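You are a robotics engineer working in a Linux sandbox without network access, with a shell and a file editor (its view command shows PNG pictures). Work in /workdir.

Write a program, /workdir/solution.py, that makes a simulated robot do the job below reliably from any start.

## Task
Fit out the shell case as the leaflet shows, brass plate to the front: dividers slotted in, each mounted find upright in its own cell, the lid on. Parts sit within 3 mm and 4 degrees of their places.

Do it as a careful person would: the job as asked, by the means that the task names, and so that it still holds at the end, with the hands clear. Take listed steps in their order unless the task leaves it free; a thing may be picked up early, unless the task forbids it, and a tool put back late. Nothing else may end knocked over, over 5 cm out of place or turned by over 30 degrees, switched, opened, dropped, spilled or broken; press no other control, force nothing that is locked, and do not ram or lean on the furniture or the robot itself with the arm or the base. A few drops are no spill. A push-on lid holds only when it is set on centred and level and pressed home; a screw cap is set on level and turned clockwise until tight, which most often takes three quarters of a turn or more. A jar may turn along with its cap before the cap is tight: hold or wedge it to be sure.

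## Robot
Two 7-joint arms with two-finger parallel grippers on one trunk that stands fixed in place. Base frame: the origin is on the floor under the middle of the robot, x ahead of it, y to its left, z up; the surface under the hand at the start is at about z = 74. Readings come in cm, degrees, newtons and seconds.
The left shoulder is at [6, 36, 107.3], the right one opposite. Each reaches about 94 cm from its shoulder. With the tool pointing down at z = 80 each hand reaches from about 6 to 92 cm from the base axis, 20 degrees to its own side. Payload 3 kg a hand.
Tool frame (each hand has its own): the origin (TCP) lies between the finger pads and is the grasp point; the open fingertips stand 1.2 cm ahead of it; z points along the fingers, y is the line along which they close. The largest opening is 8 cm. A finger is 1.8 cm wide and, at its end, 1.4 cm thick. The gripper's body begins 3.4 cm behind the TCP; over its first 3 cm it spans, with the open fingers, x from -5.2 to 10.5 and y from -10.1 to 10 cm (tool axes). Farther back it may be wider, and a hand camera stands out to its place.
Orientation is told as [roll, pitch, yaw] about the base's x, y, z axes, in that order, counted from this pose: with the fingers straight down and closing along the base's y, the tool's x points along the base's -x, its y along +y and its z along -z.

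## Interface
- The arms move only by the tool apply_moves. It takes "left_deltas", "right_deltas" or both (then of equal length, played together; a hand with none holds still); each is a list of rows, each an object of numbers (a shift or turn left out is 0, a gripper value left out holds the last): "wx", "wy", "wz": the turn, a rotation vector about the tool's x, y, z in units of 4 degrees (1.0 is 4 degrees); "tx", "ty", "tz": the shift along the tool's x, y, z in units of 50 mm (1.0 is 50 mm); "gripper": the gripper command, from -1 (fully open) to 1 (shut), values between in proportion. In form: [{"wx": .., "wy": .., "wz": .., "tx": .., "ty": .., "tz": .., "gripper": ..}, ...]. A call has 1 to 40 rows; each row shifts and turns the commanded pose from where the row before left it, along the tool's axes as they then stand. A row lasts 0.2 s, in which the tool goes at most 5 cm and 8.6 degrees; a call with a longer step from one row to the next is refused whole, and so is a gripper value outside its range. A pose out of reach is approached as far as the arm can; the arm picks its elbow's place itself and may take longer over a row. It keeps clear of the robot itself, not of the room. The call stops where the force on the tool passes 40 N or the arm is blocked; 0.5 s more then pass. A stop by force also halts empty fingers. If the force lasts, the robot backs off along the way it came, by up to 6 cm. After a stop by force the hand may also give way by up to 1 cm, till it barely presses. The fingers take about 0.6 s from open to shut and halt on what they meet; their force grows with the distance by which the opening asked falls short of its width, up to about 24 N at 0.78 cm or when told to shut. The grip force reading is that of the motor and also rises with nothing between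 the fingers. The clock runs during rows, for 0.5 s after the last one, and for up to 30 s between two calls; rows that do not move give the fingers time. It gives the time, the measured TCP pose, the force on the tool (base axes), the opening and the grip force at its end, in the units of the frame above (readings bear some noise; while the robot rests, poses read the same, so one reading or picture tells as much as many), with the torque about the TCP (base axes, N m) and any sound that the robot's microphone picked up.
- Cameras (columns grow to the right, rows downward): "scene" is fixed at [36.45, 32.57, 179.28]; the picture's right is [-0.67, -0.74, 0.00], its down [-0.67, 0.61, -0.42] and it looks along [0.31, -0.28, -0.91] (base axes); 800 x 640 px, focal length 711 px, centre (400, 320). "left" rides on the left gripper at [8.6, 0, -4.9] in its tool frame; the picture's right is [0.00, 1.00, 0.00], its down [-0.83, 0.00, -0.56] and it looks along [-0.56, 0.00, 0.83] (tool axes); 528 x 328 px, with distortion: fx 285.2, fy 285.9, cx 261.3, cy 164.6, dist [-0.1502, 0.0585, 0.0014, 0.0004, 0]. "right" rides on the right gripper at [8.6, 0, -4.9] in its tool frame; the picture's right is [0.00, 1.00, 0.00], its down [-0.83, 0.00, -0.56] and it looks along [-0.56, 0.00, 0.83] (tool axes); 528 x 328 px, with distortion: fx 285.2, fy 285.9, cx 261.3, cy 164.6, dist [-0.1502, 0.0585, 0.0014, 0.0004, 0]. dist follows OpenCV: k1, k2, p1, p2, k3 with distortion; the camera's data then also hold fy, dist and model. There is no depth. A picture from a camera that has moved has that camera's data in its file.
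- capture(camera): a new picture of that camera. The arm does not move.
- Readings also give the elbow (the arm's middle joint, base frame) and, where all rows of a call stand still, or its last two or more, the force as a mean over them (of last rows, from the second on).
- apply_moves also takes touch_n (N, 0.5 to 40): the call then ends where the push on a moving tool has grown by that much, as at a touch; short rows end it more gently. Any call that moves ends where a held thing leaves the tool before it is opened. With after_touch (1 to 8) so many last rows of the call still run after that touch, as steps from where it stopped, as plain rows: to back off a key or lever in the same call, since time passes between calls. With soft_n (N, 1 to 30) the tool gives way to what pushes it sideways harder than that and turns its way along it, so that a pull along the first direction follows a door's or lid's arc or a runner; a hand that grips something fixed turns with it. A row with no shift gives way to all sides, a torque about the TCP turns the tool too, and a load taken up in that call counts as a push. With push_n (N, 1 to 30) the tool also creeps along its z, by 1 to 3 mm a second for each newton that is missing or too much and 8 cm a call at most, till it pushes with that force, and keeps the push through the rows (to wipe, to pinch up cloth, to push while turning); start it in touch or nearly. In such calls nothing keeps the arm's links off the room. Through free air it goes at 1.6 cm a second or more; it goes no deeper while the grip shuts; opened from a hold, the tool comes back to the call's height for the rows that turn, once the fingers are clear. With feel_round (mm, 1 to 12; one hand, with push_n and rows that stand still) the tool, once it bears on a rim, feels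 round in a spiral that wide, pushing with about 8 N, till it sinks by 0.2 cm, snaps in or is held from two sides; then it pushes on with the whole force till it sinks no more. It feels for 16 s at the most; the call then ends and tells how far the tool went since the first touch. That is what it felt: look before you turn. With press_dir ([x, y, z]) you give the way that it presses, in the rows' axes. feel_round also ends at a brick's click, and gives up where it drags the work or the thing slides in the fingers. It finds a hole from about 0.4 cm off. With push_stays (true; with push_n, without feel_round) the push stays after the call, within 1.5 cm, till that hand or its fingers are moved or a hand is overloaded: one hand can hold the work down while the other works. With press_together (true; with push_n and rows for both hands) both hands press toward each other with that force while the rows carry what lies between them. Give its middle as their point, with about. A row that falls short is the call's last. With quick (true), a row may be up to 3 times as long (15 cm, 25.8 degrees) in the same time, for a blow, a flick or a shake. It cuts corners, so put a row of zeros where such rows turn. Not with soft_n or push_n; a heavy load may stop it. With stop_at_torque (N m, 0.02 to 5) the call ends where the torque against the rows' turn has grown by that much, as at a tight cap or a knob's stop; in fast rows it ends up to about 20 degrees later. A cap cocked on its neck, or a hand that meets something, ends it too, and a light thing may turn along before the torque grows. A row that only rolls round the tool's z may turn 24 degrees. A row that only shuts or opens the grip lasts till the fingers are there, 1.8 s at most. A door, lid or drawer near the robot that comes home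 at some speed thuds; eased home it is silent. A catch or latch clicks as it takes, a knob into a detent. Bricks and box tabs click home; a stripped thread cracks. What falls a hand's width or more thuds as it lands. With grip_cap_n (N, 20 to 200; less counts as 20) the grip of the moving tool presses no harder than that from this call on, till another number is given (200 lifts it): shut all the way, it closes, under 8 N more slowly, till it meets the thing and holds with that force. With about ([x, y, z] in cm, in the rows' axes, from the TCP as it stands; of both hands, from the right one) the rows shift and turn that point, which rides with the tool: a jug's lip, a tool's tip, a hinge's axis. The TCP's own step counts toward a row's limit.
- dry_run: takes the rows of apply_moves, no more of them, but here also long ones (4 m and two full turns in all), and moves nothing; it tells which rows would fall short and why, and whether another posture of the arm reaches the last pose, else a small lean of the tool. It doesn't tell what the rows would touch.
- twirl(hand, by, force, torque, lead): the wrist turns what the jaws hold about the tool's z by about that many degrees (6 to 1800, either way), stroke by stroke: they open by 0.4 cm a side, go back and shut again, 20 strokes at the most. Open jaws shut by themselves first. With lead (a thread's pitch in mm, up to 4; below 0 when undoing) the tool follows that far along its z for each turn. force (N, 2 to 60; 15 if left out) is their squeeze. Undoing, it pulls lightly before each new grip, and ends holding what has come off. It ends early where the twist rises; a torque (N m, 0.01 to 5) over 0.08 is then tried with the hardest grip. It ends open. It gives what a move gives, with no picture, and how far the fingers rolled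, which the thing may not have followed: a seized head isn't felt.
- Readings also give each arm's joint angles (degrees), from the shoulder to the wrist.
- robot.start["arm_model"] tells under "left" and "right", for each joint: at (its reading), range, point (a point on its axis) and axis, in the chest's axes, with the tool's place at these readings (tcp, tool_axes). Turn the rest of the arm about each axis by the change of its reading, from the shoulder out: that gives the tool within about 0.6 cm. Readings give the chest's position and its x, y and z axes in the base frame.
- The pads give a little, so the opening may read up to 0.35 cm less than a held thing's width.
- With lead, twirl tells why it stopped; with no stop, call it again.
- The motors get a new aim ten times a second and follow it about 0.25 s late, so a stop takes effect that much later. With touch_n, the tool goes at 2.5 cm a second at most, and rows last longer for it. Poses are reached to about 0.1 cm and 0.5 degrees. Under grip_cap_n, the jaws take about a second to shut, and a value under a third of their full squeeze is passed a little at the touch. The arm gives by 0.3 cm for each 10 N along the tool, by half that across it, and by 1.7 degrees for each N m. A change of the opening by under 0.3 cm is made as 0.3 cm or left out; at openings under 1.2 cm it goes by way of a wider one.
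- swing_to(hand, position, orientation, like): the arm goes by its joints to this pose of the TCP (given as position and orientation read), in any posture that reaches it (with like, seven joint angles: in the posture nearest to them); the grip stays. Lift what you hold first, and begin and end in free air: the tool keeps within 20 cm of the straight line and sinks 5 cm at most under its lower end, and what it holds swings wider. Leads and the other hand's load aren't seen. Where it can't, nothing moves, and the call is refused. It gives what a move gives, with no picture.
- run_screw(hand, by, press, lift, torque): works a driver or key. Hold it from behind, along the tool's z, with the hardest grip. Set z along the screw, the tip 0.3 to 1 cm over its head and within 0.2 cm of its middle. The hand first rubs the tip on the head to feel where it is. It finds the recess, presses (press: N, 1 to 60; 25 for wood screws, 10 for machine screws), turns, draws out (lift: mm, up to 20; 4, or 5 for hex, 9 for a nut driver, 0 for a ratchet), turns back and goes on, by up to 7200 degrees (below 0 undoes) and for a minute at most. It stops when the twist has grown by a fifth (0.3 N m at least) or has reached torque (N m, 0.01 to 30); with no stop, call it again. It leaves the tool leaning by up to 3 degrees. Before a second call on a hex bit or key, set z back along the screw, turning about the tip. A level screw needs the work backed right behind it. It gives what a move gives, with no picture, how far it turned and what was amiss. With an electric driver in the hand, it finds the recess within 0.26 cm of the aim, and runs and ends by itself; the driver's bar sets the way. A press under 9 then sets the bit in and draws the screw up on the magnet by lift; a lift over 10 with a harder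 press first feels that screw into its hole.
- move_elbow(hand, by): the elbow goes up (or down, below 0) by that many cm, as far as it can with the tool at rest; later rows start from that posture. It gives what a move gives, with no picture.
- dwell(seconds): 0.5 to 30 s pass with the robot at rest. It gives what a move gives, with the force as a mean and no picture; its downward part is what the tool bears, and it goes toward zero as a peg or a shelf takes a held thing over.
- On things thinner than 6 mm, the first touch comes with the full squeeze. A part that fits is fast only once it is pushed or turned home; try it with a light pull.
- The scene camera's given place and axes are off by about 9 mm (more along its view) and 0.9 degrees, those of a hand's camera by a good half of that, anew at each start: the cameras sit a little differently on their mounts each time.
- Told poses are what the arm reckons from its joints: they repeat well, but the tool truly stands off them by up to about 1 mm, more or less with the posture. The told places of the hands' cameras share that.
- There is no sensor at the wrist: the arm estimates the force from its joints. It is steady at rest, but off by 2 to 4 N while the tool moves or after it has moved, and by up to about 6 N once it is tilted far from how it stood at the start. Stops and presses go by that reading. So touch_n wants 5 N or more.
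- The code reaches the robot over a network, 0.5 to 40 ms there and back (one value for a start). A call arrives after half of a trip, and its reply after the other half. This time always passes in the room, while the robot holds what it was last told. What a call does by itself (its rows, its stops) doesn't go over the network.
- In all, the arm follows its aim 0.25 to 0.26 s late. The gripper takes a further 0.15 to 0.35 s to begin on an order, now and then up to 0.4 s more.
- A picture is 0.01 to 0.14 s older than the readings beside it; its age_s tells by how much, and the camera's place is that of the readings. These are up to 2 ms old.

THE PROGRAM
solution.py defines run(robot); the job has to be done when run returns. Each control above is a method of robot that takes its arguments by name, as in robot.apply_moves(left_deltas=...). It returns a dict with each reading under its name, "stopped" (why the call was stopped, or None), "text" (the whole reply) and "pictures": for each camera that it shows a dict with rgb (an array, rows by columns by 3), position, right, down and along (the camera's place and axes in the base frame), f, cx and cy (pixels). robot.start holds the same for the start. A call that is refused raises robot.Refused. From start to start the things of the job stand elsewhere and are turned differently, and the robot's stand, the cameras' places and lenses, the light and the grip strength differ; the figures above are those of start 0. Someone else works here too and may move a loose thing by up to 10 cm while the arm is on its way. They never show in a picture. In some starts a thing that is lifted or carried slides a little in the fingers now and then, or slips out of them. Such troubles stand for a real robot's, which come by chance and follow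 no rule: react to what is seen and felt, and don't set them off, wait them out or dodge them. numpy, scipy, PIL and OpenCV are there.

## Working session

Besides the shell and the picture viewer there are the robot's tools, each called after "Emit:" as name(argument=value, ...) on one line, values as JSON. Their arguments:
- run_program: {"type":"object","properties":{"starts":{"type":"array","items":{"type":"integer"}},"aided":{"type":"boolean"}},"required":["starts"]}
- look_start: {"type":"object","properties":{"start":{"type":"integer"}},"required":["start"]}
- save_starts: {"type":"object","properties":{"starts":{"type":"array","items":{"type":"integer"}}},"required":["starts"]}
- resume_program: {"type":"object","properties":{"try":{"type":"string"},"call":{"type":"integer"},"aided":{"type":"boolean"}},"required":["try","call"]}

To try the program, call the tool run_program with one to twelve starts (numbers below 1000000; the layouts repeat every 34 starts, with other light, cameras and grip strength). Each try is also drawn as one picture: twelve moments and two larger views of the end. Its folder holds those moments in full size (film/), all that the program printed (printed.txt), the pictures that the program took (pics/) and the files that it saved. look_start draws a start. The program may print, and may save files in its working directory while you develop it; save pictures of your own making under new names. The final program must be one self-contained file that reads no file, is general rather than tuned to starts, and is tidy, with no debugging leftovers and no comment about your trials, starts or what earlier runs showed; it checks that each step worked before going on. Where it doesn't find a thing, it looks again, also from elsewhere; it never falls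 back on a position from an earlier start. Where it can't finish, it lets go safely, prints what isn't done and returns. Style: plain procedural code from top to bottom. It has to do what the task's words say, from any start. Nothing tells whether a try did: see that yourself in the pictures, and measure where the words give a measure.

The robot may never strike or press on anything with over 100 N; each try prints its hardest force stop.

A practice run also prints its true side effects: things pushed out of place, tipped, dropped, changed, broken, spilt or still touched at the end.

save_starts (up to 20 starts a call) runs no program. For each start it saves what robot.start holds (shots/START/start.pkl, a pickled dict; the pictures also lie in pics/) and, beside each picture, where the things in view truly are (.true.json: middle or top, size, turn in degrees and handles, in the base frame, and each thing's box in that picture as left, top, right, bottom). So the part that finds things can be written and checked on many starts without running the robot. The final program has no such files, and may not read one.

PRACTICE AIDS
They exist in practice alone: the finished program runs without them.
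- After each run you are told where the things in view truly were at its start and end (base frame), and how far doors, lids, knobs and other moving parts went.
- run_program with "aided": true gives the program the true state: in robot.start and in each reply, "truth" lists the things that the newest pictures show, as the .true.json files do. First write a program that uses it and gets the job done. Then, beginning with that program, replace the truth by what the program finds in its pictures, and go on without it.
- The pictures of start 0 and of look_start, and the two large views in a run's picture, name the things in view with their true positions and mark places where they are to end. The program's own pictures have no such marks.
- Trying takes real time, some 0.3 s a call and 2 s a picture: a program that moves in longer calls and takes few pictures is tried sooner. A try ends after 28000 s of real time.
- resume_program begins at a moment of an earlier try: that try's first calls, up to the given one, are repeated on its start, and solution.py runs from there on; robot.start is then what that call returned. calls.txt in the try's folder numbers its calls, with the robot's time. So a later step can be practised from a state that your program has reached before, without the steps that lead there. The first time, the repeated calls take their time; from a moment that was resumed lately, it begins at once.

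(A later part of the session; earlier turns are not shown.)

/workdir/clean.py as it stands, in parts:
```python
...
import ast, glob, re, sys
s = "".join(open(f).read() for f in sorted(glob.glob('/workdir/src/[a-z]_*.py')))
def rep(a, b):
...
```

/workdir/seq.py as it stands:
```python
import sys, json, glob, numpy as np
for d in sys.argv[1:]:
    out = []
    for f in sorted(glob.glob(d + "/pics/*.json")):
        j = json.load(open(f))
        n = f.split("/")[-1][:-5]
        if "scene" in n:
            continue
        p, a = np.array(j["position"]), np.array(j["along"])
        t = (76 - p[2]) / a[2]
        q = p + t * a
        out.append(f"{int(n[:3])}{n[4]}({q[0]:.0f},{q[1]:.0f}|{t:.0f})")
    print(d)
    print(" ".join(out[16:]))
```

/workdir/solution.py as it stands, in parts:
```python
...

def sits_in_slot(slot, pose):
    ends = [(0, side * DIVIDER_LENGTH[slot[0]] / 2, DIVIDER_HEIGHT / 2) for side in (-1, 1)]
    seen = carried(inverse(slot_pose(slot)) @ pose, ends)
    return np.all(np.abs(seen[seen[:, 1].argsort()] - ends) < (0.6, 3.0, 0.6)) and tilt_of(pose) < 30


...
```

```bash
cd /workdir && grep -n -A4 "^def sits_in_slot" src/*.py && PYTHONPATH=. python3 - <<'EOF'
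import glob
f=[f for f in glob.glob('/workdir/src/[a-z]_*.py') if 'def sits_in_slot' in open(f).read()][0]
s=open(f).read()
s=s.replace('''def sits_in_slot(slot, pose):
''','''def sits_in_slot(slot, pose):
    """Whether a divider is down in its slots; one that has missed a notch rests half its height higher."""
''')
assert s.count("< (0.6, 3.0, 0.6))")==1
s=s.replace("< (0.6, 3.0, 0.6))","< (0.6, 3.0, 0.95))")
open(f,'w').write(s)
EOF
python3 clean.py && diff sol_v2.py solution.py; cp solution.py sol_v3.py; cp -r src src_bak_067
```

```text
src/h_dividers.py:322:def sits_in_slot(slot, pose):
src/h_dividers.py-323-    ends = [(0, side * DIVIDER_LENGTH[slot[0]] / 2, DIVIDER_HEIGHT / 2) for side in (-1, 1)]
src/h_dividers.py-324-    seen = carried(inverse(slot_pose(slot)) @ pose, ends)
src/h_dividers.py-325-    return np.all(np.abs(seen[seen[:, 1].argsort()] - ends) < (0.6, 3.0, 0.6)) and tilt_of(pose) < 30
src/h_dividers.py-326-
unused: [] twice: set()
unused local grid_outline {'eye'}
unused local finger_outline {'eye'}
undefined: set()
["origin is the middle of its underside; the case's x axis poi", 'The first view is from above; others are the places of the o', 'print(f"The {name} may sit a little off its place.")', 'print(f"Stopped: {trouble}. Not fitted: {\', \'.join(undone())']
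2410 lines; long: 0
1696a1697
>     """Whether a divider is down in its slots; one that has missed a notch rests half its height higher."""
1699c1700
<     return np.all(np.abs(seen[seen[:, 1].argsort()] - ends) < (0.6, 3.0, 0.6)) and tilt_of(pose) < 30
---
>     return np.all(np.abs(seen[seen[:, 1].argsort()] - ends) < (0.6, 3.0, 0.95)) and tilt_of(pose) < 30
```

Emit:
run_program(starts=[167,168,169,170,171,172,173,174,175,176,177,178])

```text
start 167: the program ran to its end; ended at 1400 s after 864 calls; force stops 0; side effects: none; picture: runs/067_start167/film.png
truly, at the start (base frame, cm): long divider middle [81.1, 38.9, 76.1], turned -95.0 degrees; short divider middle [82.6, -18.5, 76.1], turned -90.0 degrees; long divider middle [85.9, 38.4, 76.1], turned -95.0 degrees; short divider middle [87.4, -18.5, 76.1], turned -90.0 degrees; mounted pink scallop middle [68.3, -26.3, 75.8], turned -90.0 degrees; mounted green sea glass middle [61.4, -7.0, 75.6], turned -76.0 degrees; mounted white sand dollar middle [75.8, -18.5, 75.7], turned -90.0 degrees; mounted brown cockle middle [56.0, -22.2, 75.9], turned 120.0 degrees; mounted orange starfish middle [78.1, -13.1, 75.8], turned 172.0 degrees; mounted purple scallop middle [59.8, -15.6, 75.8], turned 175.0 degrees; mounted blue sea glass middle [75.8, -26.3, 75.6], turned -67.0 degrees; mounted beige whelk middle [68.3, -10.7, 76.1], turned -44.0 degrees; mounted yellow cockle middle [68.3, -18.5, 75.9], turned -113.0 degrees; glazed case lid middle [66.1, 40.3, 76.5], turned -95.0 degrees; mounted shell board middle [72.8, -18.5, 74.8], turned -90.0 degrees; shell case middle [73.8, 9.5, 76.3], turned -90.0 degrees
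truly, at the end (base frame, cm): long divider middle [72.6, 9.9, 76.5], turned -90.0 degrees; short divider middle [69.6, 13.4, 76.5], turned 180.0 degrees; long divider middle [66.4, 10.0, 76.5], turned 90.0 degrees; short divider middle [69.5, 6.5, 76.5], turned -1.0 degrees; mounted pink scallop middle [75.6, 16.9, 76.2], turned -90.0 degrees; mounted green sea glass middle [75.6, 9.9, 76.0], turned -91.0 degrees; mounted white sand dollar middle [75.6, 3.0, 76.1], turned -91.0 degrees; mounted brown cockle middle [69.5, 17.0, 76.3], turned -91.0 degrees; mounted orange starfish middle [69.5, 10.0, 76.2], turned -162.0 degrees; mounted purple scallop middle [69.6, 3.1, 76.2], turned -91.0 degrees; mounted blue sea glass middle [63.4, 17.0, 76.0], turned -91.0 degrees; mounted beige whelk middle [63.4, 10.1, 76.5], turned -91.0 degrees; mounted yellow cockle middle [63.3, 3.2, 76.3], turned -92.0 degrees; glazed case lid middle [69.5, 9.9, 79.7], turned -90.0 degrees; case lid board middle [70.5, 39.9, 74.8], turned -96.0 degrees

start 168: the program ran to its end; ended at 1476 s after 858 calls; force stops 0; side effects: none; picture: runs/067_start168/film.png
truly, at the start (base frame, cm): long divider middle [86.1, 38.6, 76.1], turned -88.0 degrees; short divider middle [87.0, -18.5, 76.1], turned -91.0 degrees; long divider middle [90.9, 38.8, 76.1], turned -88.0 degrees; short divider middle [91.8, -18.5, 76.1], turned -91.0 degrees; mounted pink scallop middle [72.6, -26.1, 75.8], turned -91.0 degrees; mounted green sea glass middle [61.5, -12.2, 75.6], turned -99.0 degrees; mounted white sand dollar middle [81.4, -17.6, 75.7], turned 104.0 degrees; mounted brown cockle middle [59.5, -28.8, 75.7], turned -66.0 degrees; mounted orange starfish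 middle [79.7, -6.6, 75.8], turned 110.0 degrees; mounted purple scallop middle [66.7, -29.9, 75.8], turned -18.0 degrees; mounted blue sea glass middle [81.6, -26.7, 75.6], turned -16.0 degrees; mounted beige whelk middle [72.8, -10.5, 76.1], turned -45.0 degrees; mounted yellow cockle middle [72.7, -18.3, 75.9], turned -114.0 degrees; glazed case lid middle [71.1, 38.1, 76.5], turned -88.0 degrees; mounted shell board middle [77.2, -18.4, 74.8], turned -91.0 degrees
truly, at the end (base frame, cm): long divider middle [78.1, 9.5, 76.5], turned 88.0 degrees; short divider middle [75.2, 13.2, 76.5], turned 178.0 degrees; long divider middle [71.9, 9.8, 76.5], turned -92.0 degrees; short divider middle [74.9, 6.2, 76.5], turned -2.0 degrees; mounted pink scallop middle [81.4, 16.5, 76.2], turned -91.0 degrees; mounted green sea glass middle [81.3, 9.5, 76.0], turned -93.0 degrees; mounted white sand dollar middle [80.9, 2.5, 76.1], turned 123.0 degrees; mounted brown cockle middle [75.2, 16.5, 76.3], turned -91.0 degrees; mounted orange starfish middle [75.0, 9.8, 76.2], turned 125.0 degrees; mounted purple scallop middle [74.6, 2.8, 76.2], turned -92.0 degrees; mounted blue sea glass middle [69.1, 16.9, 76.0], turned -93.0 degrees; mounted beige whelk middle [68.9, 9.9, 76.5], turned -93.0 degrees; mounted yellow cockle middle [68.5, 3.1, 76.3], turned -93.0 degrees; glazed case lid middle [75.0, 9.6, 79.7], turned -92.0 degrees; case lid board middle [76.0, 38.3, 74.8], turned -88.0 degrees

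start 169: the program ran to its end; ended at 1371 s after 808 calls; force stops 0; side effects: none; picture: runs/067_start169/film.png
truly, at the start (base frame, cm): long divider middle [81.3, 33.9, 76.1], turned -85.0 degrees; short divider middle [82.6, -23.5, 76.1], turned -90.0 degrees; long divider middle [86.1, 34.3, 76.1], turned -85.0 degrees; short divider middle [87.4, -23.5, 76.1], turned -90.0 degrees; mounted pink scallop middle [68.3, -31.3, 75.8], turned -90.0 degrees; mounted green sea glass middle [58.8, -14.3, 75.6], turned 112.0 degrees; mounted white sand dollar middle [75.8, -23.5, 75.7], turned -90.0 degrees; mounted brown cockle middle [60.1, -37.1, 75.7], turned -109.0 degrees; mounted orange starfish middle [76.7, -17.7, 75.8], turned -151.0 degrees; mounted purple scallop middle [56.0, -25.9, 75.8], turned -85.0 degrees; mounted blue sea glass middle [77.7, -29.6, 75.6], turned 11.0 degrees; mounted beige whelk middle [68.3, -15.7, 76.1], turned -44.0 degrees; mounted yellow cockle middle [68.3, -23.5, 75.9], turned -113.0 degrees; glazed case lid middle [66.4, 32.6, 76.5], turned -85.0 degrees; shell case middle [73.8, 4.5, 76.3], turned -90.0 degrees; case lid board middle [71.6, 33.0, 74.8], turned -85.0 degrees
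truly, at the end (base frame, cm): long divider middle [73.5, 4.0, 76.5], turned -92.0 degrees; short divider middle [70.6, 7.6, 76.5], turned -2.0 degrees; long divider middle [67.3, 4.2, 76.5], turned -92.0 degrees; short divider middle [70.3, 0.6, 76.5], turned -2.0 degrees; mounted pink scallop middle [76.7, 11.0, 76.2], turned -91.0 degrees; mounted green sea glass middle [76.6, 4.0, 76.0], turned -93.0 degrees; mounted white sand dollar middle [76.4, -3.0, 76.1], turned -21.0 degrees; mounted brown cockle middle [70.6, 11.1, 76.3], turned -91.0 degrees; mounted orange starfish middle [70.4, 4.1, 76.2], turned -164.0 degrees; mounted purple scallop middle [70.3, -2.9, 76.2], turned -92.0 degrees; mounted blue sea glass middle [64.4, 11.2, 76.0], turned -93.0 degrees; mounted beige whelk middle [64.4, 4.3, 76.5], turned -94.0 degrees; mounted yellow cockle middle [64.1, -2.6, 76.3], turned -91.0 degrees; glazed case lid middle [70.4, 4.0, 79.7], turned -92.0 degrees; case lid board middle [70.6, 32.9, 74.8], turned -85.0 degrees; mounted shell board middle [72.7, -23.5, 74.8], turned -90.0 degrees

start 170: the program ran to its end; ended at 1712 s after 1037 calls; force stops 0; side effects: none; picture: runs/067_start170/film.png
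truly, at the start (base frame, cm): long divider middle [81.1, 39.0, 76.1], turned -84.0 degrees; short divider middle [82.6, -18.5, 76.1], turned -90.0 degrees; long divider middle [85.9, 39.5, 76.1], turned -84.0 degrees; short divider middle [87.4, -18.5, 76.1], turned -90.0 degrees; mounted pink scallop middle [68.3, -26.3, 75.8], turned -90.0 degrees; mounted green sea glass middle [55.1, -14.5, 75.4], turned -27.0 degrees; mounted white sand dollar middle [77.3, -16.6, 75.7], turned 2.0 degrees; mounted brown cockle middle [56.9, -30.8, 75.9], turned 47.0 degrees; mounted orange starfish middle [76.7, -10.0, 75.8], turned -107.0 degrees; mounted purple scallop middle [60.4, -21.1, 75.8], turned -44.0 degrees; mounted blue sea glass middle [75.2, -24.9, 75.6], turned -112.0 degrees; mounted beige whelk middle [68.3, -10.7, 76.1], turned -44.0 degrees; mounted yellow cockle middle [68.3, -18.5, 75.9], turned -113.0 degrees; glazed case lid middle [66.2, 37.4, 76.5], turned -84.0 degrees; mounted shell board middle [72.8, -18.5, 74.8], turned -90.0 degrees; case lid board middle [71.4, 38.0, 74.8], turned -84.0 degrees
truly, at the end (base frame, cm): long divider middle [72.7, 9.6, 76.5], turned -91.0 degrees; short divider middle [69.7, 13.2, 76.5], turned 179.0 degrees; long divider middle [66.5, 9.8, 76.5], turned -91.0 degrees; short divider middle [69.6, 6.2, 76.5], turned 179.0 degrees; mounted pink scallop middle [75.8, 16.7, 76.2], turned -90.0 degrees; mounted green sea glass middle [76.0, 9.6, 76.0], turned -90.0 degrees; mounted white sand dollar middle [75.7, 2.6, 76.1], turned -17.0 degrees; mounted brown cockle middle [69.7, 16.7, 76.3], turned -90.0 degrees; mounted orange starfish middle [69.6, 9.7, 76.2], turned -92.0 degrees; mounted purple scallop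 middle [69.5, 2.9, 76.2], turned -91.0 degrees; mounted blue sea glass middle [63.5, 16.7, 76.0], turned -92.0 degrees; mounted beige whelk middle [63.6, 9.9, 76.5], turned -93.0 degrees; mounted yellow cockle middle [63.2, 2.8, 76.3], turned -91.0 degrees; glazed case lid middle [69.6, 9.7, 79.7], turned -91.0 degrees; case lid board middle [70.4, 37.9, 74.8], turned -84.0 degrees

start 171: the program ran to its end; ended at 1340 s after 793 calls; force stops 0; side effects: none; picture: runs/067_start171/film.png
truly, at the start (base frame, cm): long divider middle [85.4, 34.3, 76.1], turned -86.0 degrees; short divider middle [86.7, -25.4, 76.1], turned -93.0 degrees; long divider middle [90.2, 34.6, 76.1], turned -86.0 degrees; short divider middle [91.5, -25.7, 76.1], turned -93.0 degrees; mounted pink scallop middle [72.0, -32.4, 75.8], turned -93.0 degrees; mounted green sea glass middle [60.5, -15.1, 75.6], turned -147.0 degrees; mounted white sand dollar middle [79.9, -25.1, 75.7], turned -93.0 degrees; mounted brown cockle middle [65.0, -35.3, 75.9], turned -61.0 degrees; mounted orange starfish middle [79.3, -19.5, 75.8], turned -95.0 degrees; mounted purple scallop middle [68.1, -19.6, 75.8], turned -37.0 degrees; mounted blue sea glass middle [79.5, -32.9, 75.6], turned -70.0 degrees; mounted beige whelk middle [72.5, -13.4, 76.1], turned 100.0 degrees; mounted yellow cockle middle [74.2, -26.7, 75.9], turned 80.0 degrees; glazed case lid middle [70.5, 33.3, 76.5], turned -86.0 degrees; mounted shell board middle [76.9, -24.9, 74.8], turned -93.0 degrees; shell case middle [78.8, 4.5, 76.3], turned -90.0 degrees
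truly, at the end (base frame, cm): long divider middle [77.4, 4.6, 76.5], turned -91.0 degrees; short divider middle [74.4, 8.1, 76.5], turned 179.0 degrees; long divider middle [71.2, 4.6, 76.5], turned -91.0 degrees; short divider middle [74.2, 1.1, 76.5], turned 179.0 degrees; mounted pink scallop middle [80.6, 11.7, 76.2], turned -90.0 degrees; mounted green sea glass middle [80.4, 4.6, 76.0], turned -92.0 degrees; mounted white sand dollar middle [80.3, -2.4, 76.1], turned -91.0 degrees; mounted brown cockle middle [74.3, 11.6, 76.3], turned -90.0 degrees; mounted orange starfish middle [74.4, 4.7, 76.2], turned -91.0 degrees; mounted purple scallop middle [74.2, -2.5, 76.2], turned -91.0 degrees; mounted blue sea glass middle [68.1, 11.6, 76.0], turned -91.0 degrees; mounted beige whelk middle [68.0, 4.7, 76.5], turned -90.0 degrees; mounted yellow cockle middle [68.0, -2.2, 76.3], turned -91.0 degrees; glazed case lid middle [74.4, 4.6, 79.7], turned -91.0 degrees; case lid board middle [75.4, 33.6, 74.8], turned -87.0 degrees

start 172: the program ran to its end; ended at 1381 s after 826 calls; force stops 0; side effects: none; picture: runs/067_start172/film.png
truly, at the start (base frame, cm): long divider middle [81.0, 44.9, 76.1], turned -85.0 degrees; short divider middle [82.6, -13.5, 76.1], turned -90.0 degrees; long divider middle [85.8, 45.3, 76.1], turned -85.0 degrees; short divider middle [87.4, -13.5, 76.1], turned -90.0 degrees; mounted pink scallop middle [68.2, -22.2, 75.8], turned 44.0 degrees; mounted green sea glass middle [58.2, -4.3, 75.6], turned 62.0 degrees; mounted white sand dollar middle [76.2, -10.3, 75.7], turned -2.0 degrees; mounted brown cockle middle [58.7, -24.1, 75.9], turned -7.0 degrees; mounted orange starfish middle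 [76.4, -2.6, 75.8], turned 5.0 degrees; mounted purple scallop middle [62.4, -15.2, 75.8], turned 87.0 degrees; mounted blue sea glass middle [75.8, -21.3, 75.6], turned -67.0 degrees; mounted beige whelk middle [68.3, -5.7, 76.1], turned -44.0 degrees; mounted yellow cockle middle [68.3, -13.5, 75.9], turned -113.0 degrees; glazed case lid middle [66.1, 43.5, 76.5], turned -85.0 degrees; mounted shell board middle [72.8, -13.5, 74.8], turned -90.0 degrees; shell case middle [73.8, 14.5, 76.3], turned -90.0 degrees
truly, at the end (base frame, cm): long divider middle [73.0, 14.9, 76.5], turned 89.0 degrees; short divider middle [70.0, 18.5, 76.5], turned 179.0 degrees; long divider middle [66.8, 15.1, 76.5], turned 89.0 degrees; short divider middle [69.8, 11.5, 76.5], turned -2.0 degrees; mounted pink scallop middle [76.2, 21.9, 76.2], turned -90.0 degrees; mounted green sea glass middle [76.1, 15.0, 76.0], turned -92.0 degrees; mounted white sand dollar middle [75.8, 7.9, 76.1], turned -19.0 degrees; mounted brown cockle middle [70.0, 22.1, 76.3], turned -91.0 degrees; mounted orange starfish middle [70.0, 15.0, 76.2], turned -19.0 degrees; mounted purple scallop middle [69.8, 8.0, 76.2], turned -91.0 degrees; mounted blue sea glass middle [63.9, 22.1, 76.0], turned -92.0 degrees; mounted beige whelk middle [63.7, 15.3, 76.5], turned -91.0 degrees; mounted yellow cockle middle [63.5, 8.1, 76.3], turned -92.0 degrees; glazed case lid middle [69.9, 15.0, 79.7], turned -91.0 degrees; case lid board middle [69.9, 43.9, 74.8], turned -85.0 degrees; shell case middle [69.9, 15.0, 76.3], turned -91.0 degrees

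start 173: the program ran to its end; ended at 1539 s after 956 calls; force stops 0; side effects: none; picture: runs/067_start173/film.png
truly, at the start (base frame, cm): long divider middle [81.7, 22.8, 76.1], turned -87.0 degrees; short divider middle [82.6, -33.5, 76.1], turned -90.0 degrees; long divider middle [86.5, 23.1, 76.1], turned -87.0 degrees; short divider middle [87.4, -33.5, 76.1], turned -90.0 degrees; mounted pink scallop middle [68.3, -41.3, 75.8], turned -90.0 degrees; mounted green sea glass middle [59.7, -20.0, 75.5], turned 81.0 degrees; mounted white sand dollar middle [75.8, -33.5, 75.7], turned -90.0 degrees; mounted brown cockle middle [62.0, -43.1, 75.9], turned -28.0 degrees; mounted orange starfish middle [75.8, -25.7, 75.8], turned -113.0 degrees; mounted purple scallop middle [56.1, -26.7, 75.8], turned -42.0 degrees; mounted blue sea glass middle [76.0, -40.5, 75.6], turned -154.0 degrees; mounted beige whelk middle [68.3, -25.7, 76.1], turned -44.0 degrees; mounted yellow cockle middle [68.1, -35.4, 75.9], turned -121.0 degrees; glazed case lid middle [66.7, 22.0, 76.5], turned -87.0 degrees; case lid board middle [71.9, 22.3, 74.8], turned -87.0 degrees; shell case middle [73.8, -5.5, 76.3], turned -90.0 degrees
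truly, at the end (base frame, cm): long divider middle [72.7, -5.5, 76.5], turned -91.0 degrees; short divider middle [69.7, -2.0, 76.5], turned -1.0 degrees; long divider middle [66.6, -5.4, 76.5], turned -91.0 degrees; short divider middle [69.6, -8.9, 76.5], turned -1.0 degrees; mounted pink scallop middle [76.1, 1.5, 76.2], turned -89.0 degrees; mounted green sea glass middle [75.7, -5.6, 76.0], turned -91.0 degrees; mounted white sand dollar middle [75.6, -12.5, 76.1], turned -91.0 degrees; mounted brown cockle middle [69.8, 1.6, 76.3], turned -90.0 degrees; mounted orange starfish middle [69.6, -5.4, 76.2], turned -91.0 degrees; mounted purple scallop middle [69.5, -12.4, 76.2], turned -91.0 degrees; mounted blue sea glass middle [63.4, 1.6, 76.0], turned -90.0 degrees; mounted beige whelk middle [63.4, -5.2, 76.5], turned -90.0 degrees; mounted yellow cockle middle [63.2, -12.4, 76.3], turned -91.0 degrees; glazed case lid middle [69.6, -5.4, 79.7], turned -91.0 degrees; mounted shell board middle [72.6, -33.5, 74.8], turned -90.0 degrees; case lid board middle [71.7, 22.2, 74.8], turned -87.0 degrees

start 174: the program ran to its end; ended at 1315 s after 767 calls; force stops 0; side effects: none; picture: runs/067_start174/film.png
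truly, at the start (base frame, cm): long divider middle [80.6, 35.2, 76.1], turned -90.0 degrees; short divider middle [82.6, -23.5, 76.1], turned -90.0 degrees; long divider middle [85.4, 35.2, 76.1], turned -90.0 degrees; short divider middle [87.4, -23.5, 76.1], turned -90.0 degrees; mounted pink scallop middle [68.5, -29.6, 75.8], turned -171.0 degrees; mounted green sea glass middle [56.4, -17.4, 75.6], turned 59.0 degrees; mounted white sand dollar middle [75.8, -23.5, 75.7], turned -90.0 degrees; mounted brown cockle middle [58.0, -36.4, 75.9], turned 80.0 degrees; mounted orange starfish middle [77.5, -13.0, 75.8], turned 79.0 degrees; mounted purple scallop middle [57.7, -27.6, 75.8], turned 24.0 degrees; mounted blue sea glass middle [75.8, -31.3, 75.6], turned -67.0 degrees; mounted beige whelk middle [67.7, -10.9, 76.1], turned 25.0 degrees; mounted yellow cockle middle [68.3, -23.5, 75.9], turned -113.0 degrees; glazed case lid middle [65.8, 32.1, 76.5], turned -7.0 degrees; mounted shell board middle [72.8, -23.5, 74.8], turned -90.0 degrees; shell case middle [73.8, 4.5, 76.3], turned -90.0 degrees
truly, at the end (base frame, cm): long divider middle [73.3, 4.7, 76.5], turned 89.0 degrees; short divider middle [70.3, 8.2, 76.5], turned -1.0 degrees; long divider middle [67.1, 4.8, 76.5], turned -91.0 degrees; short divider middle [70.1, 1.3, 76.5], turned -1.0 degrees; mounted pink scallop middle [76.3, 11.7, 76.2], turned -89.0 degrees; mounted green sea glass middle [76.3, 4.7, 76.0], turned -91.0 degrees; mounted white sand dollar middle [76.1, -2.3, 76.1], turned -92.0 degrees; mounted brown cockle middle [70.3, 11.7, 76.3], turned -91.0 degrees; mounted orange starfish middle [70.2, 4.9, 76.2], turned 54.0 degrees; mounted purple scallop middle [70.0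, -2.2, 76.2], turned -92.0 degrees; mounted blue sea glass middle [64.1, 11.8, 76.0], turned -91.0 degrees; mounted beige whelk middle [64.0, 4.9, 76.5], turned -92.0 degrees; mounted yellow cockle middle [63.9, -2.0, 76.3], turned -91.0 degrees; glazed case lid middle [70.1, 4.7, 79.7], turned 89.0 degrees; case lid board middle [69.8, 35.1, 74.8], turned -90.0 degrees; mounted shell board middle [72.6, -23.5, 74.8], turned -91.0 degrees

start 175: the program ran to its end; ended at 1361 s after 825 calls; force stops 0; side effects: none; picture: runs/067_start175/film.png
truly, at the start (base frame, cm): long divider middle [81.7, 31.4, 76.1], turned -91.0 degrees; short divider middle [82.6, -23.5, 76.1], turned -90.0 degrees; long divider middle [86.5, 31.3, 76.1], turned -91.0 degrees; short divider middle [87.4, -23.5, 76.1], turned -90.0 degrees; mounted pink scallop middle [68.3, -31.3, 75.8], turned -90.0 degrees; mounted green sea glass middle [59.7, -31.7, 75.6], turned 144.0 degrees; mounted white sand dollar middle [75.8, -23.5, 75.7], turned -90.0 degrees; mounted brown cockle middle [54.8, -12.1, 75.6], turned -92.0 degrees; mounted orange starfish middle [75.4, -14.5, 75.8], turned 131.0 degrees; mounted purple scallop middle [60.8, -23.5, 75.8], turned -44.0 degrees; mounted blue sea glass middle [74.5, -31.4, 75.6], turned -120.0 degrees; mounted beige whelk middle [68.3, -15.7, 76.1], turned -44.0 degrees; mounted yellow cockle middle [68.3, -23.5, 75.9], turned -113.0 degrees; glazed case lid middle [66.7, 31.5, 76.5], turned -91.0 degrees; shell case middle [73.8, 4.5, 76.3], turned -90.0 degrees; case lid board middle [71.9, 31.5, 74.8], turned -91.0 degrees
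truly, at the end (base frame, cm): long divider middle [73.4, 4.6, 76.5], turned -92.0 degrees; short divider middle [70.4, 8.1, 76.5], turned -1.0 degrees; long divider middle [67.2, 4.7, 76.5], turned -91.0 degrees; short divider middle [70.2, 1.2, 76.5], turned -2.0 degrees; mounted pink scallop middle [76.6, 11.7, 76.2], turned -91.0 degrees; mounted green sea glass middle [76.4, 4.5, 76.0], turned -92.0 degrees; mounted white sand dollar middle [76.4, -2.5, 76.1], turned -92.0 degrees; mounted brown cockle middle [70.5, 11.8, 76.3], turned -92.0 degrees; mounted orange starfish middle [70.3, 4.7, 76.2], turned 124.0 degrees; mounted purple scallop middle [70.3, -2.2, 76.2], turned -91.0 degrees; mounted blue sea glass middle [64.3, 11.8, 76.0], turned -91.0 degrees; mounted beige whelk middle [64.2, 4.9, 76.5], turned -92.0 degrees; mounted yellow cockle middle [64.0, -2.0, 76.3], turned -92.0 degrees; glazed case lid middle [70.4, 4.6, 79.7], turned -91.0 degrees; case lid board middle [70.1, 31.5, 74.8], turned -91.0 degrees; mounted shell board middle [72.8, -23.5, 74.8], turned -91.0 degrees

start 176: the program ran to its end; ended at 1336 s after 820 calls; force stops 0; side effects: none; picture: runs/067_start176/film.png
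truly, at the start (base frame, cm): long divider middle [81.2, 34.8, 76.1], turned -91.0 degrees; short divider middle [82.6, -23.5, 76.1], turned -90.0 degrees; long divider middle [86.0, 34.7, 76.1], turned -91.0 degrees; short divider middle [87.4, -23.5, 76.1], turned -90.0 degrees; mounted pink scallop middle [68.3, -31.3, 75.8], turned -90.0 degrees; mounted green sea glass middle [61.1, -18.4, 75.6], turned -39.0 degrees; mounted white sand dollar middle [77.4, -23.5, 75.7], turned -67.0 degrees; mounted brown cockle middle [56.3, -36.2, 75.9], turned -136.0 degrees; mounted orange starfish middle [75.5, -14.0, 75.8], turned -38.0 degrees; mounted purple scallop middle [57.2, -25.2, 75.8], turned -91.0 degrees; mounted blue sea glass middle [75.8, -31.3, 75.6], turned -67.0 degrees; mounted beige whelk middle [68.3, -15.7, 76.1], turned -44.0 degrees; mounted yellow cockle middle [68.3, -23.5, 75.9], turned -113.0 degrees; glazed case lid middle [66.2, 35.1, 76.5], turned -91.0 degrees; mounted shell board middle [72.8, -23.5, 74.8], turned -90.0 degrees; shell case middle [73.8, 4.5, 76.3], turned -90.0 degrees
truly, at the end (base frame, cm): long divider middle [72.9, 4.6, 76.5], turned -91.0 degrees; short divider middle [69.9, 8.2, 76.5], turned -1.0 degrees; long divider middle [66.7, 4.7, 76.5], turned -91.0 degrees; short divider middle [69.8, 1.2, 76.5], turned 179.0 degrees; mounted pink scallop middle [76.0, 11.7, 76.2], turned -90.0 degrees; mounted green sea glass middle [75.9, 4.7, 76.0], turned -93.0 degrees; mounted white sand dollar middle [75.8, -2.3, 76.1], turned -92.0 degrees; mounted brown cockle middle [69.9, 11.8, 76.3], turned -90.0 degrees; mounted orange starfish middle [69.8, 4.7, 76.2], turned -19.0 degrees; mounted purple scallop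 middle [69.7, -2.2, 76.2], turned -90.0 degrees; mounted blue sea glass middle [63.7, 11.7, 76.0], turned -91.0 degrees; mounted beige whelk middle [63.7, 4.9, 76.5], turned -92.0 degrees; mounted yellow cockle middle [63.5, -2.1, 76.3], turned -91.0 degrees; glazed case lid middle [69.9, 4.6, 79.7], turned -91.0 degrees; case lid board middle [69.9, 35.0, 74.8], turned -91.0 degrees; mounted shell board middle [72.7, -23.5, 74.8], turned -90.0 degrees

start 177: the program ran to its end; ended at 1364 s after 823 calls; force stops 0; side effects: none; picture: runs/067_start177/film.png
truly, at the start (base frame, cm): long divider middle [81.0, 34.0, 76.1], turned -90.0 degrees; short divider middle [81.0, -23.9, 76.1], turned -94.0 degrees; long divider middle [85.8, 34.0, 76.1], turned -90.0 degrees; short divider middle [85.7, -24.2, 76.1], turned -94.0 degrees; mounted pink scallop middle [66.2, -30.8, 75.8], turned -94.0 degrees; mounted green sea glass middle [59.1, -11.1, 75.6], turned 178.0 degrees; mounted white sand dollar middle [74.2, -23.5, 75.7], turned -94.0 degrees; mounted brown cockle middle [56.3, -33.6, 75.9], turned -173.0 degrees; mounted orange starfish middle [74.6, -15.7, 75.8], turned -117.0 degrees; mounted purple scallop middle [56.6, -22.7, 75.8], turned 98.0 degrees; mounted blue sea glass middle [76.0, -32.1, 75.6], turned -124.0 degrees; mounted beige whelk middle [68.1, -11.6, 76.1], turned -95.0 degrees; mounted yellow cockle middle [66.7, -23.0, 75.9], turned -117.0 degrees; glazed case lid middle [66.6, 30.8, 76.5], turned -86.0 degrees; mounted shell board middle [71.2, -23.3, 74.8], turned -94.0 degrees; shell case middle [73.8, 4.5, 76.3], turned -90.0 degrees
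truly, at the end (base frame, cm): long divider middle [72.5, 4.8, 76.5], turned -90.0 degrees; short divider middle [69.4, 8.3, 76.5], turned 180.0 degrees; long divider middle [66.3, 4.8, 76.5], turned -90.0 degrees; short divider middle [69.4, 1.3, 76.5], turned 180.0 degrees; mounted pink scallop middle [75.5, 11.9, 76.2], turned -90.0 degrees; mounted green sea glass middle [75.6, 4.9, 76.0], turned -90.0 degrees; mounted white sand dollar middle [75.6, -2.2, 76.1], turned -90.0 degrees; mounted brown cockle middle [69.3, 11.8, 76.3], turned -90.0 degrees; mounted orange starfish middle [69.3, 4.9, 76.2], turned -92.0 degrees; mounted purple scallop middle [69.4, -2.2, 76.2], turned -91.0 degrees; mounted blue sea glass middle [63.2, 11.7, 76.0], turned -90.0 degrees; mounted beige whelk middle [63.2, 4.8, 76.5], turned -91.0 degrees; mounted yellow cockle middle [63.1, -2.0, 76.3], turned -90.0 degrees; glazed case lid middle [69.4, 4.8, 79.7], turned -90.0 degrees; case lid board middle [69.8, 33.9, 74.8], turned -89.0 degrees; mounted shell board middle [69.4, -23.2, 74.8], turned -93.0 degrees

start 178: the program ran to its end; ended at 1317 s after 795 calls; force stops 0; side effects: none; picture: runs/067_start178/film.png
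truly, at the start (base frame, cm): long divider middle [81.6, 33.3, 76.1], turned -93.0 degrees; short divider middle [82.6, -23.5, 76.1], turned -90.0 degrees; long divider middle [86.4, 33.1, 76.1], turned -93.0 degrees; short divider middle [87.4, -23.5, 76.1], turned -90.0 degrees; mounted pink scallop middle [66.2, -29.5, 75.8], turned 179.0 degrees; mounted green sea glass middle [56.5, -6.7, 74.8], turned 119.0 degrees; mounted white sand dollar middle [75.8, -23.5, 75.7], turned -90.0 degrees; mounted brown cockle middle [55.9, -31.3, 75.9], turned -1.0 degrees; mounted orange starfish middle [75.6, -11.7, 75.8], turned -130.0 degrees; mounted purple scallop middle [56.8, -24.7, 75.8], turned 6.0 degrees; mounted blue sea glass middle [75.8, -31.3, 75.6], turned -67.0 degrees; mounted beige whelk middle [65.1, -12.1, 76.1], turned 154.0 degrees; mounted yellow cockle middle [68.3, -23.5, 75.9], turned -113.0 degrees; glazed case lid middle [66.6, 34.1, 76.5], turned -93.0 degrees; case lid board middle [71.8, 33.8, 74.8], turned -93.0 degrees; shell case middle [73.8, 4.5, 76.3], turned -90.0 degrees
truly, at the end (base frame, cm): long divider middle [72.7, 4.9, 76.5], turned -90.0 degrees; short divider middle [69.6, 8.4, 76.5], turned 180.0 degrees; long divider middle [66.5, 4.9, 76.5], turned -90.0 degrees; short divider middle [69.6, 1.4, 76.5], turned 0.0 degrees; mounted pink scallop middle [75.7, 11.8, 76.2], turned -90.0 degrees; mounted green sea glass middle [75.7, 5.0, 76.0], turned -91.0 degrees; mounted white sand dollar middle [75.8, -2.1, 76.1], turned -92.0 degrees; mounted brown cockle middle [69.4, 11.9, 76.3], turned -89.0 degrees; mounted orange starfish middle [69.7, 4.9, 76.2], turned -163.0 degrees; mounted purple scallop middle [69.5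, -2.0, 76.2], turned -90.0 degrees; mounted blue sea glass middle [63.4, 11.8, 76.0], turned -90.0 degrees; mounted beige whelk middle [63.5, 4.9, 76.5], turned -91.0 degrees; mounted yellow cockle middle [63.5, -2.0, 76.3], turned -90.0 degrees; glazed case lid middle [69.5, 4.9, 79.7], turned -90.0 degrees; case lid board middle [69.8, 33.9, 74.8], turned -93.0 degrees; mounted shell board middle [72.7, -23.6, 74.8], turned -91.0 degrees
```

```bash
cd /workdir && cat > end067.raw <<'EOF'
167|72.6 9.9 76.5 -90|69.6 13.4 76.5 180|66.4 10.0 76.5 90|69.5 6.5 76.5 -1|75.6 16.9 76.2 -90|75.6 9.9 76.0 -91|75.6 3.0 76.1 -91|69.5 17.0 76.3 -91|69.5 10.0 76.2 -162|69.6 3.1 76.2 -91|63.4 17.0 76.0 -91|63.4 10.1 76.5 -91|63.3 3.2 76.3 -92|69.5 9.9 79.7 -90
168|78.1 9.5 76.5 88|75.2 13.2 76.5 178|71.9 9.8 76.5 -92|74.9 6.2 76.5 -2|81.4 16.5 76.2 -91|81.3 9.5 76.0 -93|80.9 2.5 76.1 123|75.2 16.5 76.3 -91|75.0 9.8 76.2 125|74.6 2.8 76.2 -92|69.1 16.9 76.0 -93|68.9 9.9 76.5 -93|68.5 3.1 76.3 -93|75.0 9.6 79.7 -92
169|73.5 4.0 76.5 -92|70.6 7.6 76.5 -2|67.3 4.2 76.5 -92|70.3 0.6 76.5 -2|76.7 11.0 76.2 -91|76.6 4.0 76.0 -93|76.4 -3.0 76.1 -21|70.6 11.1 76.3 -91|70.4 4.1 76.2 -164|70.3 -2.9 76.2 -92|64.4 11.2 76.0 -93|64.4 4.3 76.5 -94|64.1 -2.6 76.3 -91|70.4 4.0 79.7 -92
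170|72.7 9.6 76.5 -91|69.7 13.2 76.5 179|66.5 9.8 76.5 -91|69.6 6.2 76.5 179|75.8 16.7 76.2 -90|76.0 9.6 76.0 -90|75.7 2.6 76.1 -17|69.7 16.7 76.3 -90|69.6 9.7 76.2 -92|69.5 2.9 76.2 -91|63.5 16.7 76.0 -92|63.6 9.9 76.5 -93|63.2 2.8 76.3 -91|69.6 9.7 79.7 -91
171|77.4 4.6 76.5 -91|74.4 8.1 76.5 179|71.2 4.6 76.5 -91|74.2 1.1 76.5 179|80.6 11.7 76.2 -90|80.4 4.6 76.0 -92|80.3 -2.4 76.1 -91|74.3 11.6 76.3 -90|74.4 4.7 76.2 -91|74.2 -2.5 76.2 -91|68.1 11.6 76.0 -91|68.0 4.7 76.5 -90|68.0 -2.2 76.3 -91|74.4 4.6 79.7 -91
172|73.0 14.9 76.5 89|70.0 18.5 76.5 179|66.8 15.1 76.5 89|69.8 11.5 76.5 -2|76.2 21.9 76.2 -90|76.1 15.0 76.0 -92|75.8 7.9 76.1 -19|70.0 22.1 76.3 -91|70.0 15.0 76.2 -19|69.8 8.0 76.2 -91|63.9 22.1 76.0 -92|63.7 15.3 76.5 -91|63.5 8.1 76.3 -92|69.9 15.0 79.7 -91
173|72.7 -5.5 76.5 -91|69.7 -2.0 76.5 -1|66.6 -5.4 76.5 -91|69.6 -8.9 76.5 -1|76.1 1.5 76.2 -89|75.7 -5.6 76.0 -91|75.6 -12.5 76.1 -91|69.8 1.6 76.3 -90|69.6 -5.4 76.2 -91|69.5 -12.4 76.2 -91|63.4 1.6 76.0 -90|63.4 -5.2 76.5 -90|63.2 -12.4 76.3 -91|69.6 -5.4 79.7 -91
174|73.3 4.7 76.5 89|70.3 8.2 76.5 -1|67.1 4.8 76.5 -91|70.1 1.3 76.5 -1|76.3 11.7 76.2 -89|76.3 4.7 76.0 -91|76.1 -2.3 76.1 -92|70.3 11.7 76.3 -91|70.2 4.9 76.2 54|70.0 -2.2 76.2 -92|64.1 11.8 76.0 -91|64.0 4.9 76.5 -92|63.9 -2.0 76.3 -91|70.1 4.7 79.7 89
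175|73.4 4.6 76.5 -92|70.4 8.1 76.5 -1|67.2 4.7 76.5 -91|70.2 1.2 76.5 -2|76.6 11.7 76.2 -91|76.4 4.5 76.0 -92|76.4 -2.5 76.1 -92|70.5 11.8 76.3 -92|70.3 4.7 76.2 124|70.3 -2.2 76.2 -91|64.3 11.8 76.0 -91|64.2 4.9 76.5 -92|64.0 -2.0 76.3 -92|70.4 4.6 79.7 -91
176|72.9 4.6 76.5 -91|69.9 8.2 76.5 -1|66.7 4.7 76.5 -91|69.8 1.2 76.5 179|76.0 11.7 76.2 -90|75.9 4.7 76.0 -93|75.8 -2.3 76.1 -92|69.9 11.8 76.3 -90|69.8 4.7 76.2 -19|69.7 -2.2 76.2 -90|63.7 11.7 76.0 -91|63.7 4.9 76.5 -92|63.5 -2.1 76.3 -91|69.9 4.6 79.7 -91
177|72.5 4.8 76.5 -90|69.4 8.3 76.5 180|66.3 4.8 76.5 -90|69.4 1.3 76.5 180|75.5 11.9 76.2 -90|75.6 4.9 76.0 -90|75.6 -2.2 76.1 -90|69.3 11.8 76.3 -90|69.3 4.9 76.2 -92|69.4 -2.2 76.2 -91|63.2 11.7 76.0 -90|63.2 4.8 76.5 -91|63.1 -2.0 76.3 -90|69.4 4.8 79.7 -90
178|72.7 4.9 76.5 -90|69.6 8.4 76.5 180|66.5 4.9 76.5 -90|69.6 1.4 76.5 0|75.7 11.8 76.2 -90|75.7 5.0 76.0 -91|75.8 -2.1 76.1 -92|69.4 11.9 76.3 -89|69.7 4.9 76.2 -163|69.5 -2.0 76.2 -90|63.4 11.8 76.0 -90|63.5 4.9 76.5 -91|63.5 -2.0 76.3 -90|69.5 4.9 79.7 -90
EOF
python3 - <<'EOF'
names=["long divider","short divider","long divider","short divider"]+["mounted "+n for n in ["pink scallop","green sea glass","white sand dollar","brown cockle","orange starfish","purple scallop","blue sea glass","beige whelk","yellow cockle"]]+["glazed case lid"]
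with open('/workdir/end067.txt','w') as o:
    for l in open('/workdir/end067.raw'):
        s,*p=l.strip().split('|')
        o.write(s+" : "+"; ".join("%s middle [%s, %s, %s], turned %.1f degrees"%(n,*q.split()[:3],float(q.split()[3])) for n,q in zip(names,p))+"\n")
EOF
cat judge.py; python3 judge.py end067.txt; wc -c runs/067*/printed.txt; cat runs/067*/printed.txt | sort | uniq -c
```

```text
"""judge.py FILE: errors from the 'truly, at the end' lines pasted into FILE"""
import re,sys,numpy as np
FINDS=["pink scallop","green sea glass","white sand dollar","brown cockle","orange starfish","purple scallop","blue sea glass","beige whelk","yellow cockle"]
w=lambda a,p:(a+p/2)%p-p/2
for l in open(sys.argv[1]):
    T=[(n.strip(),np.array(eval(c)),float(y)) for n,c,y in re.findall(r'([a-z ]+) middle (\[.*?\]), turned (\S+) degrees',l)]
    if not T: continue
    D=[t for t in T if 'divider' in t[0]]; cen=np.mean([t[1] for t in D],0); yaw=np.mean([w(t[2],90) for t in D])
    R=np.array([[np.cos(np.radians(yaw)),-np.sin(np.radians(yaw))],[np.sin(np.radians(yaw)),np.cos(np.radians(yaw))]])
    E=[]
    for n,c,y in T:
        n=n.replace('mounted ','')
        if n in FINDS:
            r,k=divmod(FINDS.index(n),3); e=R.T@(c-cen)[:2]-((1-r)*6.2,(1-k)*7)
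            E.append((np.hypot(*e),abs(w(y+90-yaw,72 if 'star' in n or 'dollar' in n else 360)),n))
    lid=[t for t in T if t[0]=='glazed case lid'][0]
    print(l[:4],len(D),len(E),'div z',{float(t[1][2]) for t in D},'worst %.2f %s'%max(E)[::2],'| %.1f %s'%max(e[1:] for e in E),'| lid',np.round(lid[1]-cen,2),w(lid[2]+90-yaw,180))
167  4 9 div z {76.5} worst 0.22 yellow cockle | 1.8 yellow cockle | lid [-0.03 -0.05  3.2 ] 0.25
168  4 9 div z {76.5} worst 0.22 yellow cockle | 1.0 yellow cockle | lid [-0.03 -0.08  3.2 ] 0.0
169  4 9 div z {76.5} worst 0.20 pink scallop | 2.0 beige whelk | lid [-0.02 -0.1   3.2 ] 0.0
170  4 9 div z {76.5} worst 0.20 purple scallop | 2.0 white sand dollar | lid [-0.03  0.    3.2 ] 0.0
171  4 9 div z {76.5} worst 0.21 pink scallop | 1.0 pink scallop | lid [0.1 0.  3.2] 0.0
172  4 9 div z {76.5} worst 0.16 beige whelk | 1.2 pink scallop | lid [0.  0.  3.2] 0.25
173  4 9 div z {76.5} worst 0.18 blue sea glass | 2.0 pink scallop | lid [-0.05  0.05  3.2 ] 0.0
174  4 9 div z {76.5} worst 0.23 pink scallop | 2.0 pink scallop | lid [-0.1  -0.05  3.2 ] 0.0
175  4 9 div z {76.5} worst 0.24 purple scallop | 0.5 yellow cockle | lid [ 0.1  -0.05  3.2 ] 0.5
176  4 9 div z {76.5} worst 0.20 pink scallop | 2.0 green sea glass | lid [ 0.08 -0.08  3.2 ] 0.0
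177  4 9 div z {76.5} worst 0.22 yellow cockle | 2.0 orange starfish | lid [ 0.  -0.   3.2] 0.0
178  4 9 div z {76.5} worst 0.20 brown cockle | 2.0 white sand dollar | lid [-0.1  0.   3.2] 0.0
0 runs/067_start167/printed.txt
0 runs/067_start168/printed.txt
0 runs/067_start169/printed.txt
0 runs/067_start170/printed.txt
0 runs/067_start171/printed.txt
0 runs/067_start172/printed.txt
0 runs/067_start173/printed.txt
0 runs/067_start174/printed.txt
0 runs/067_start175/printed.txt
0 runs/067_start176/printed.txt
0 runs/067_start177/printed.txt
0 runs/067_start178/printed.txt
0 total
```

```bash
cd /workdir && sed -i 's/sorted(glob.glob(d + "\/pics\/\*.json"))/sorted(glob.glob(d + "\/pics\/*.json"), key=lambda f: int(f.split("\/")[-1].split("_")[0]))/; s/{int(n\[:3\])}{n\[4\]}/{int(n.split("_")[0])}{n.split("_")[1][0]}/' seq.py && sed -i "s/n.split(\"_\")/n.split('_')/g" seq.py && python3 seq.py runs/067_* > seq067.txt; python3 - <<'EOF'
import re
L=open('/workdir/seq067.txt').read().split('\n')
for d,l in zip(L[::2],L[1::2]):
    it=re.findall(r"(\d+)([lr])\((-?\d+),(-?\d+)\|(\d+)\)",l)
    D=[int(i[4]) for i in it]
    print(d[-3:], "pics",len(it), "stray-search views",sum(19<=x<=24 for x in D), "views@30",sum(x==30 for x in D), "pre-grip views",sum(8<=x<=11 for x in D), "lid",sum(x in(27,) for x in D), "@32",sum(x==32 for x in D))
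EOF
grep -A1 -E "start(170|173)" seq067.txt
```

```text
167 pics 110 stray-search views 1 views@30 17 pre-grip views 11 lid 1 @32 0
168 pics 118 stray-search views 1 views@30 17 pre-grip views 13 lid 1 @32 0
169 pics 113 stray-search views 0 views@30 20 pre-grip views 11 lid 1 @32 0
170 pics 123 stray-search views 4 views@30 17 pre-grip views 13 lid 1 @32 0
171 pics 106 stray-search views 0 views@30 17 pre-grip views 11 lid 1 @32 0
172 pics 106 stray-search views 0 views@30 17 pre-grip views 10 lid 1 @32 0
173 pics 114 stray-search views 1 views@30 17 pre-grip views 11 lid 1 @32 0
174 pics 107 stray-search views 0 views@30 17 pre-grip views 13 lid 1 @32 0
175 pics 109 stray-search views 0 views@30 17 pre-grip views 13 lid 1 @32 0
176 pics 105 stray-search views 0 views@30 17 pre-grip views 11 lid 1 @32 0
177 pics 103 stray-search views 0 views@30 17 pre-grip views 10 lid 1 @32 0
178 pics 107 stray-search views 0 views@30 17 pre-grip views 12 lid 1 @32 0
runs/067_start170
45l(69,38|38) 49r(69,-19|38) 52r(58,-15|13) 56r(58,-15|11) 74r(54,-30|13) 77r(59,-33|10) 92l(73,10|28) 104l(64,10|28) 107l(66,38|38) 120l(65,38|38) 125r(68,-19|38) 138r(63,-18|38) 142l(78,39|30) 146l(80,46|13) 153l(55,14|14) 157l(55,15|12) 160l(68,14|13) 192l(68,10|30) 194l(66,10|30) 196l(68,10|30) 198l(78,39|30) 202l(84,46|13) 212l(55,14|14) 215l(55,15|12) 218l(62,15|13) 253l(62,10|30) 255l(62,10|30) 257l(62,10|30) 261r(76,-19|30) 264r(78,-24|12) 275r(62,-1|14) 278r(61,-1|12) 281r(62,13|13) 316l(65,14|30) 318l(65,13|30) 320l(65,13|30) 325r(76,-19|30) 328r(83,-24|12) 337r(62,-1|14) 341r(61,-1|12) 344r(62,6|13) 378l(65,7|30) 380l(65,7|30) 382l(65,6|30) 387r(75,-19|13) 390r(71,-19|10) 399r(70,1|12) 416r(70,5|13) 437l(73,5|13) 457l(73,5|13) 476l(73,5|13) 496l(73,5|13) 515l(73,5|13) 536l(70,0|13) 540r(58,-21|13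) 545l(56,-18|10) 555l(66,4|13) 572l(63,1|13) 576r(67,-18|13) 579r(61,-19|10) 589r(57,2|12) 604r(59,6|13) 606r(55,-12|13) 611l(51,-16|10) 620l(70,11|12) 638l(71,7|13) 656l(73,12|13) 677l(73,12|13) 681r(74,-12|13) 685r(69,-11|10) 694r(63,9|12) 713r(66,8|13) 715r(66,-13|13) 720l(61,-11|10) 734r(64,-11|22) 736r(64,-11|22) 738r(64,-11|22) 740r(64,-11|22) 742r(65,-8|13) 747l(61,-11|10) 755l(57,11|12) 774l(60,8|13) 778r(67,-26|13) 780r(60,-8|13) 785l(55,-11|10) 792l(64,18|12) 807l(67,15|13) 824l(68,17|13) 828r(73,-26|13) 831r(68,-26|10) 840r(57,16|12) 856r(61,15|13) 875l(61,17|13) 894l(61,17|13) 908l(59,14|13) 928l(59,14|13) 932r(67,-26|13) 934r(67,-26|13) 937r(61,-26|10) 952r(62,-21|13) 957l(56,-19|10) 966l(70,18|12) 983l(72,14|13) 985l(64,10|28) 997l(68,10|28) 999l(77,19|13) 1001l(77,12|13) 1003l(76,5|13) 1005l(70,19|13) 1007l(70,12|13) 1009l(70,5|13) 1011l(64,20|13) 1031l(64,14|13) 1033l(64,7|13) 1035l(64,0|13) 1056l(63,0|13) 1058l(65,37|27) 1061l(63,35|14) 1067l(68,8|16) 1069l(67,7|14) 1085l(70,10|30) 1088r(64,-18|38) 1100r(68,-19|38)
--
runs/067_start173
45l(69,23|38) 49r(69,-34|38) 52r(62,-21|13) 56r(58,-22|11) 69r(58,-25|13) 73r(54,-29|10) 90r(73,-6|28) 103r(64,-6|28) 107l(67,22|38) 121l(64,22|38) 125r(68,-34|38) 139r(65,-34|38) 143l(77,23|30) 147l(79,30|13) 157l(55,-1|14) 160l(56,0|12) 163l(68,-1|13) 198r(68,-6|30) 200r(65,-7|30) 202r(68,-6|30) 207l(77,22|30) 210l(84,30|13) 221l(55,-1|14) 225l(55,0|12) 228l(62,-0|13) 263r(62,-5|30) 265r(62,-5|30) 267r(62,-6|30) 270r(78,-34|30) 273r(80,-28|13) 284r(62,-16|14) 287r(61,-16|12) 290r(62,-2|13) 318r(65,-16|19) 322r(61,-16|12) 325r(62,-2|13) 358r(65,-2|30) 360r(63,-3|30) 362r(65,-2|30) 365r(78,-34|30) 368r(85,-39|13) 378r(67,-16|14) 382r(68,-16|12) 385r(67,-9|13) 417r(64,-9|30) 419r(64,-9|30) 421r(64,-9|30) 423r(75,-32|13) 427r(70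,-35|10) 436r(69,-13|12) 453r(72,-10|13) 456r(56,-26|13) 459r(52,-30|10) 468r(63,-11|12) 486r(66,-14|13) 504r(66,-15|13) 506r(66,-38|13) 509r(64,-33|10) 519r(57,-11|12) 533r(60,-14|13) 553r(59,-10|13) 555r(60,-21|13) 558r(61,-25|10) 565r(70,-5|12) 583r(73,-8|13) 585r(75,-28|13) 588r(70,-27|10) 597r(63,-7|12) 617r(65,-3|13) 635r(67,-6|13) 651r(62,-6|13) 653r(62,-26|13) 656r(68,-25|10) 664r(60,-7|12) 682r(57,-4|13) 702r(61,-6|13) 719r(61,-6|13) 721r(68,-41|13) 724r(63,-39|10) 731r(70,2|13) 750r(72,-1|13) 772l(72,4|13) 776r(62,-43|13) 779r(60,-46|10) 788r(64,0|12) 801r(65,4|13) 803r(73,-38|13) 806r(70,-39|10) 815r(57,1|13) 834r(61,2|13) 836r(63,-5|28) 848r(68,-6|28) 851l(77,4|13) 871l(74,-1|13) 887l(76,4|13) 891r(76,-8|13) 909r(76,-8|13) 911r(76,-15|13) 915l(72,3|13) 935l(72,3|13) 939r(72,-8|13) 941r(71,-15|13) 945l(66,2|13) 949r(66,-5|13) 951r(66,-12|13) 955l(63,22|27) 959l(66,24|14) 968l(71,-3|16) 970l(72,-3|15) 987r(70,-6|30) 991l(64,22|38) 1002l(67,22|38) 1006r(65,-34|38) 1017r(68,-34|38)
```

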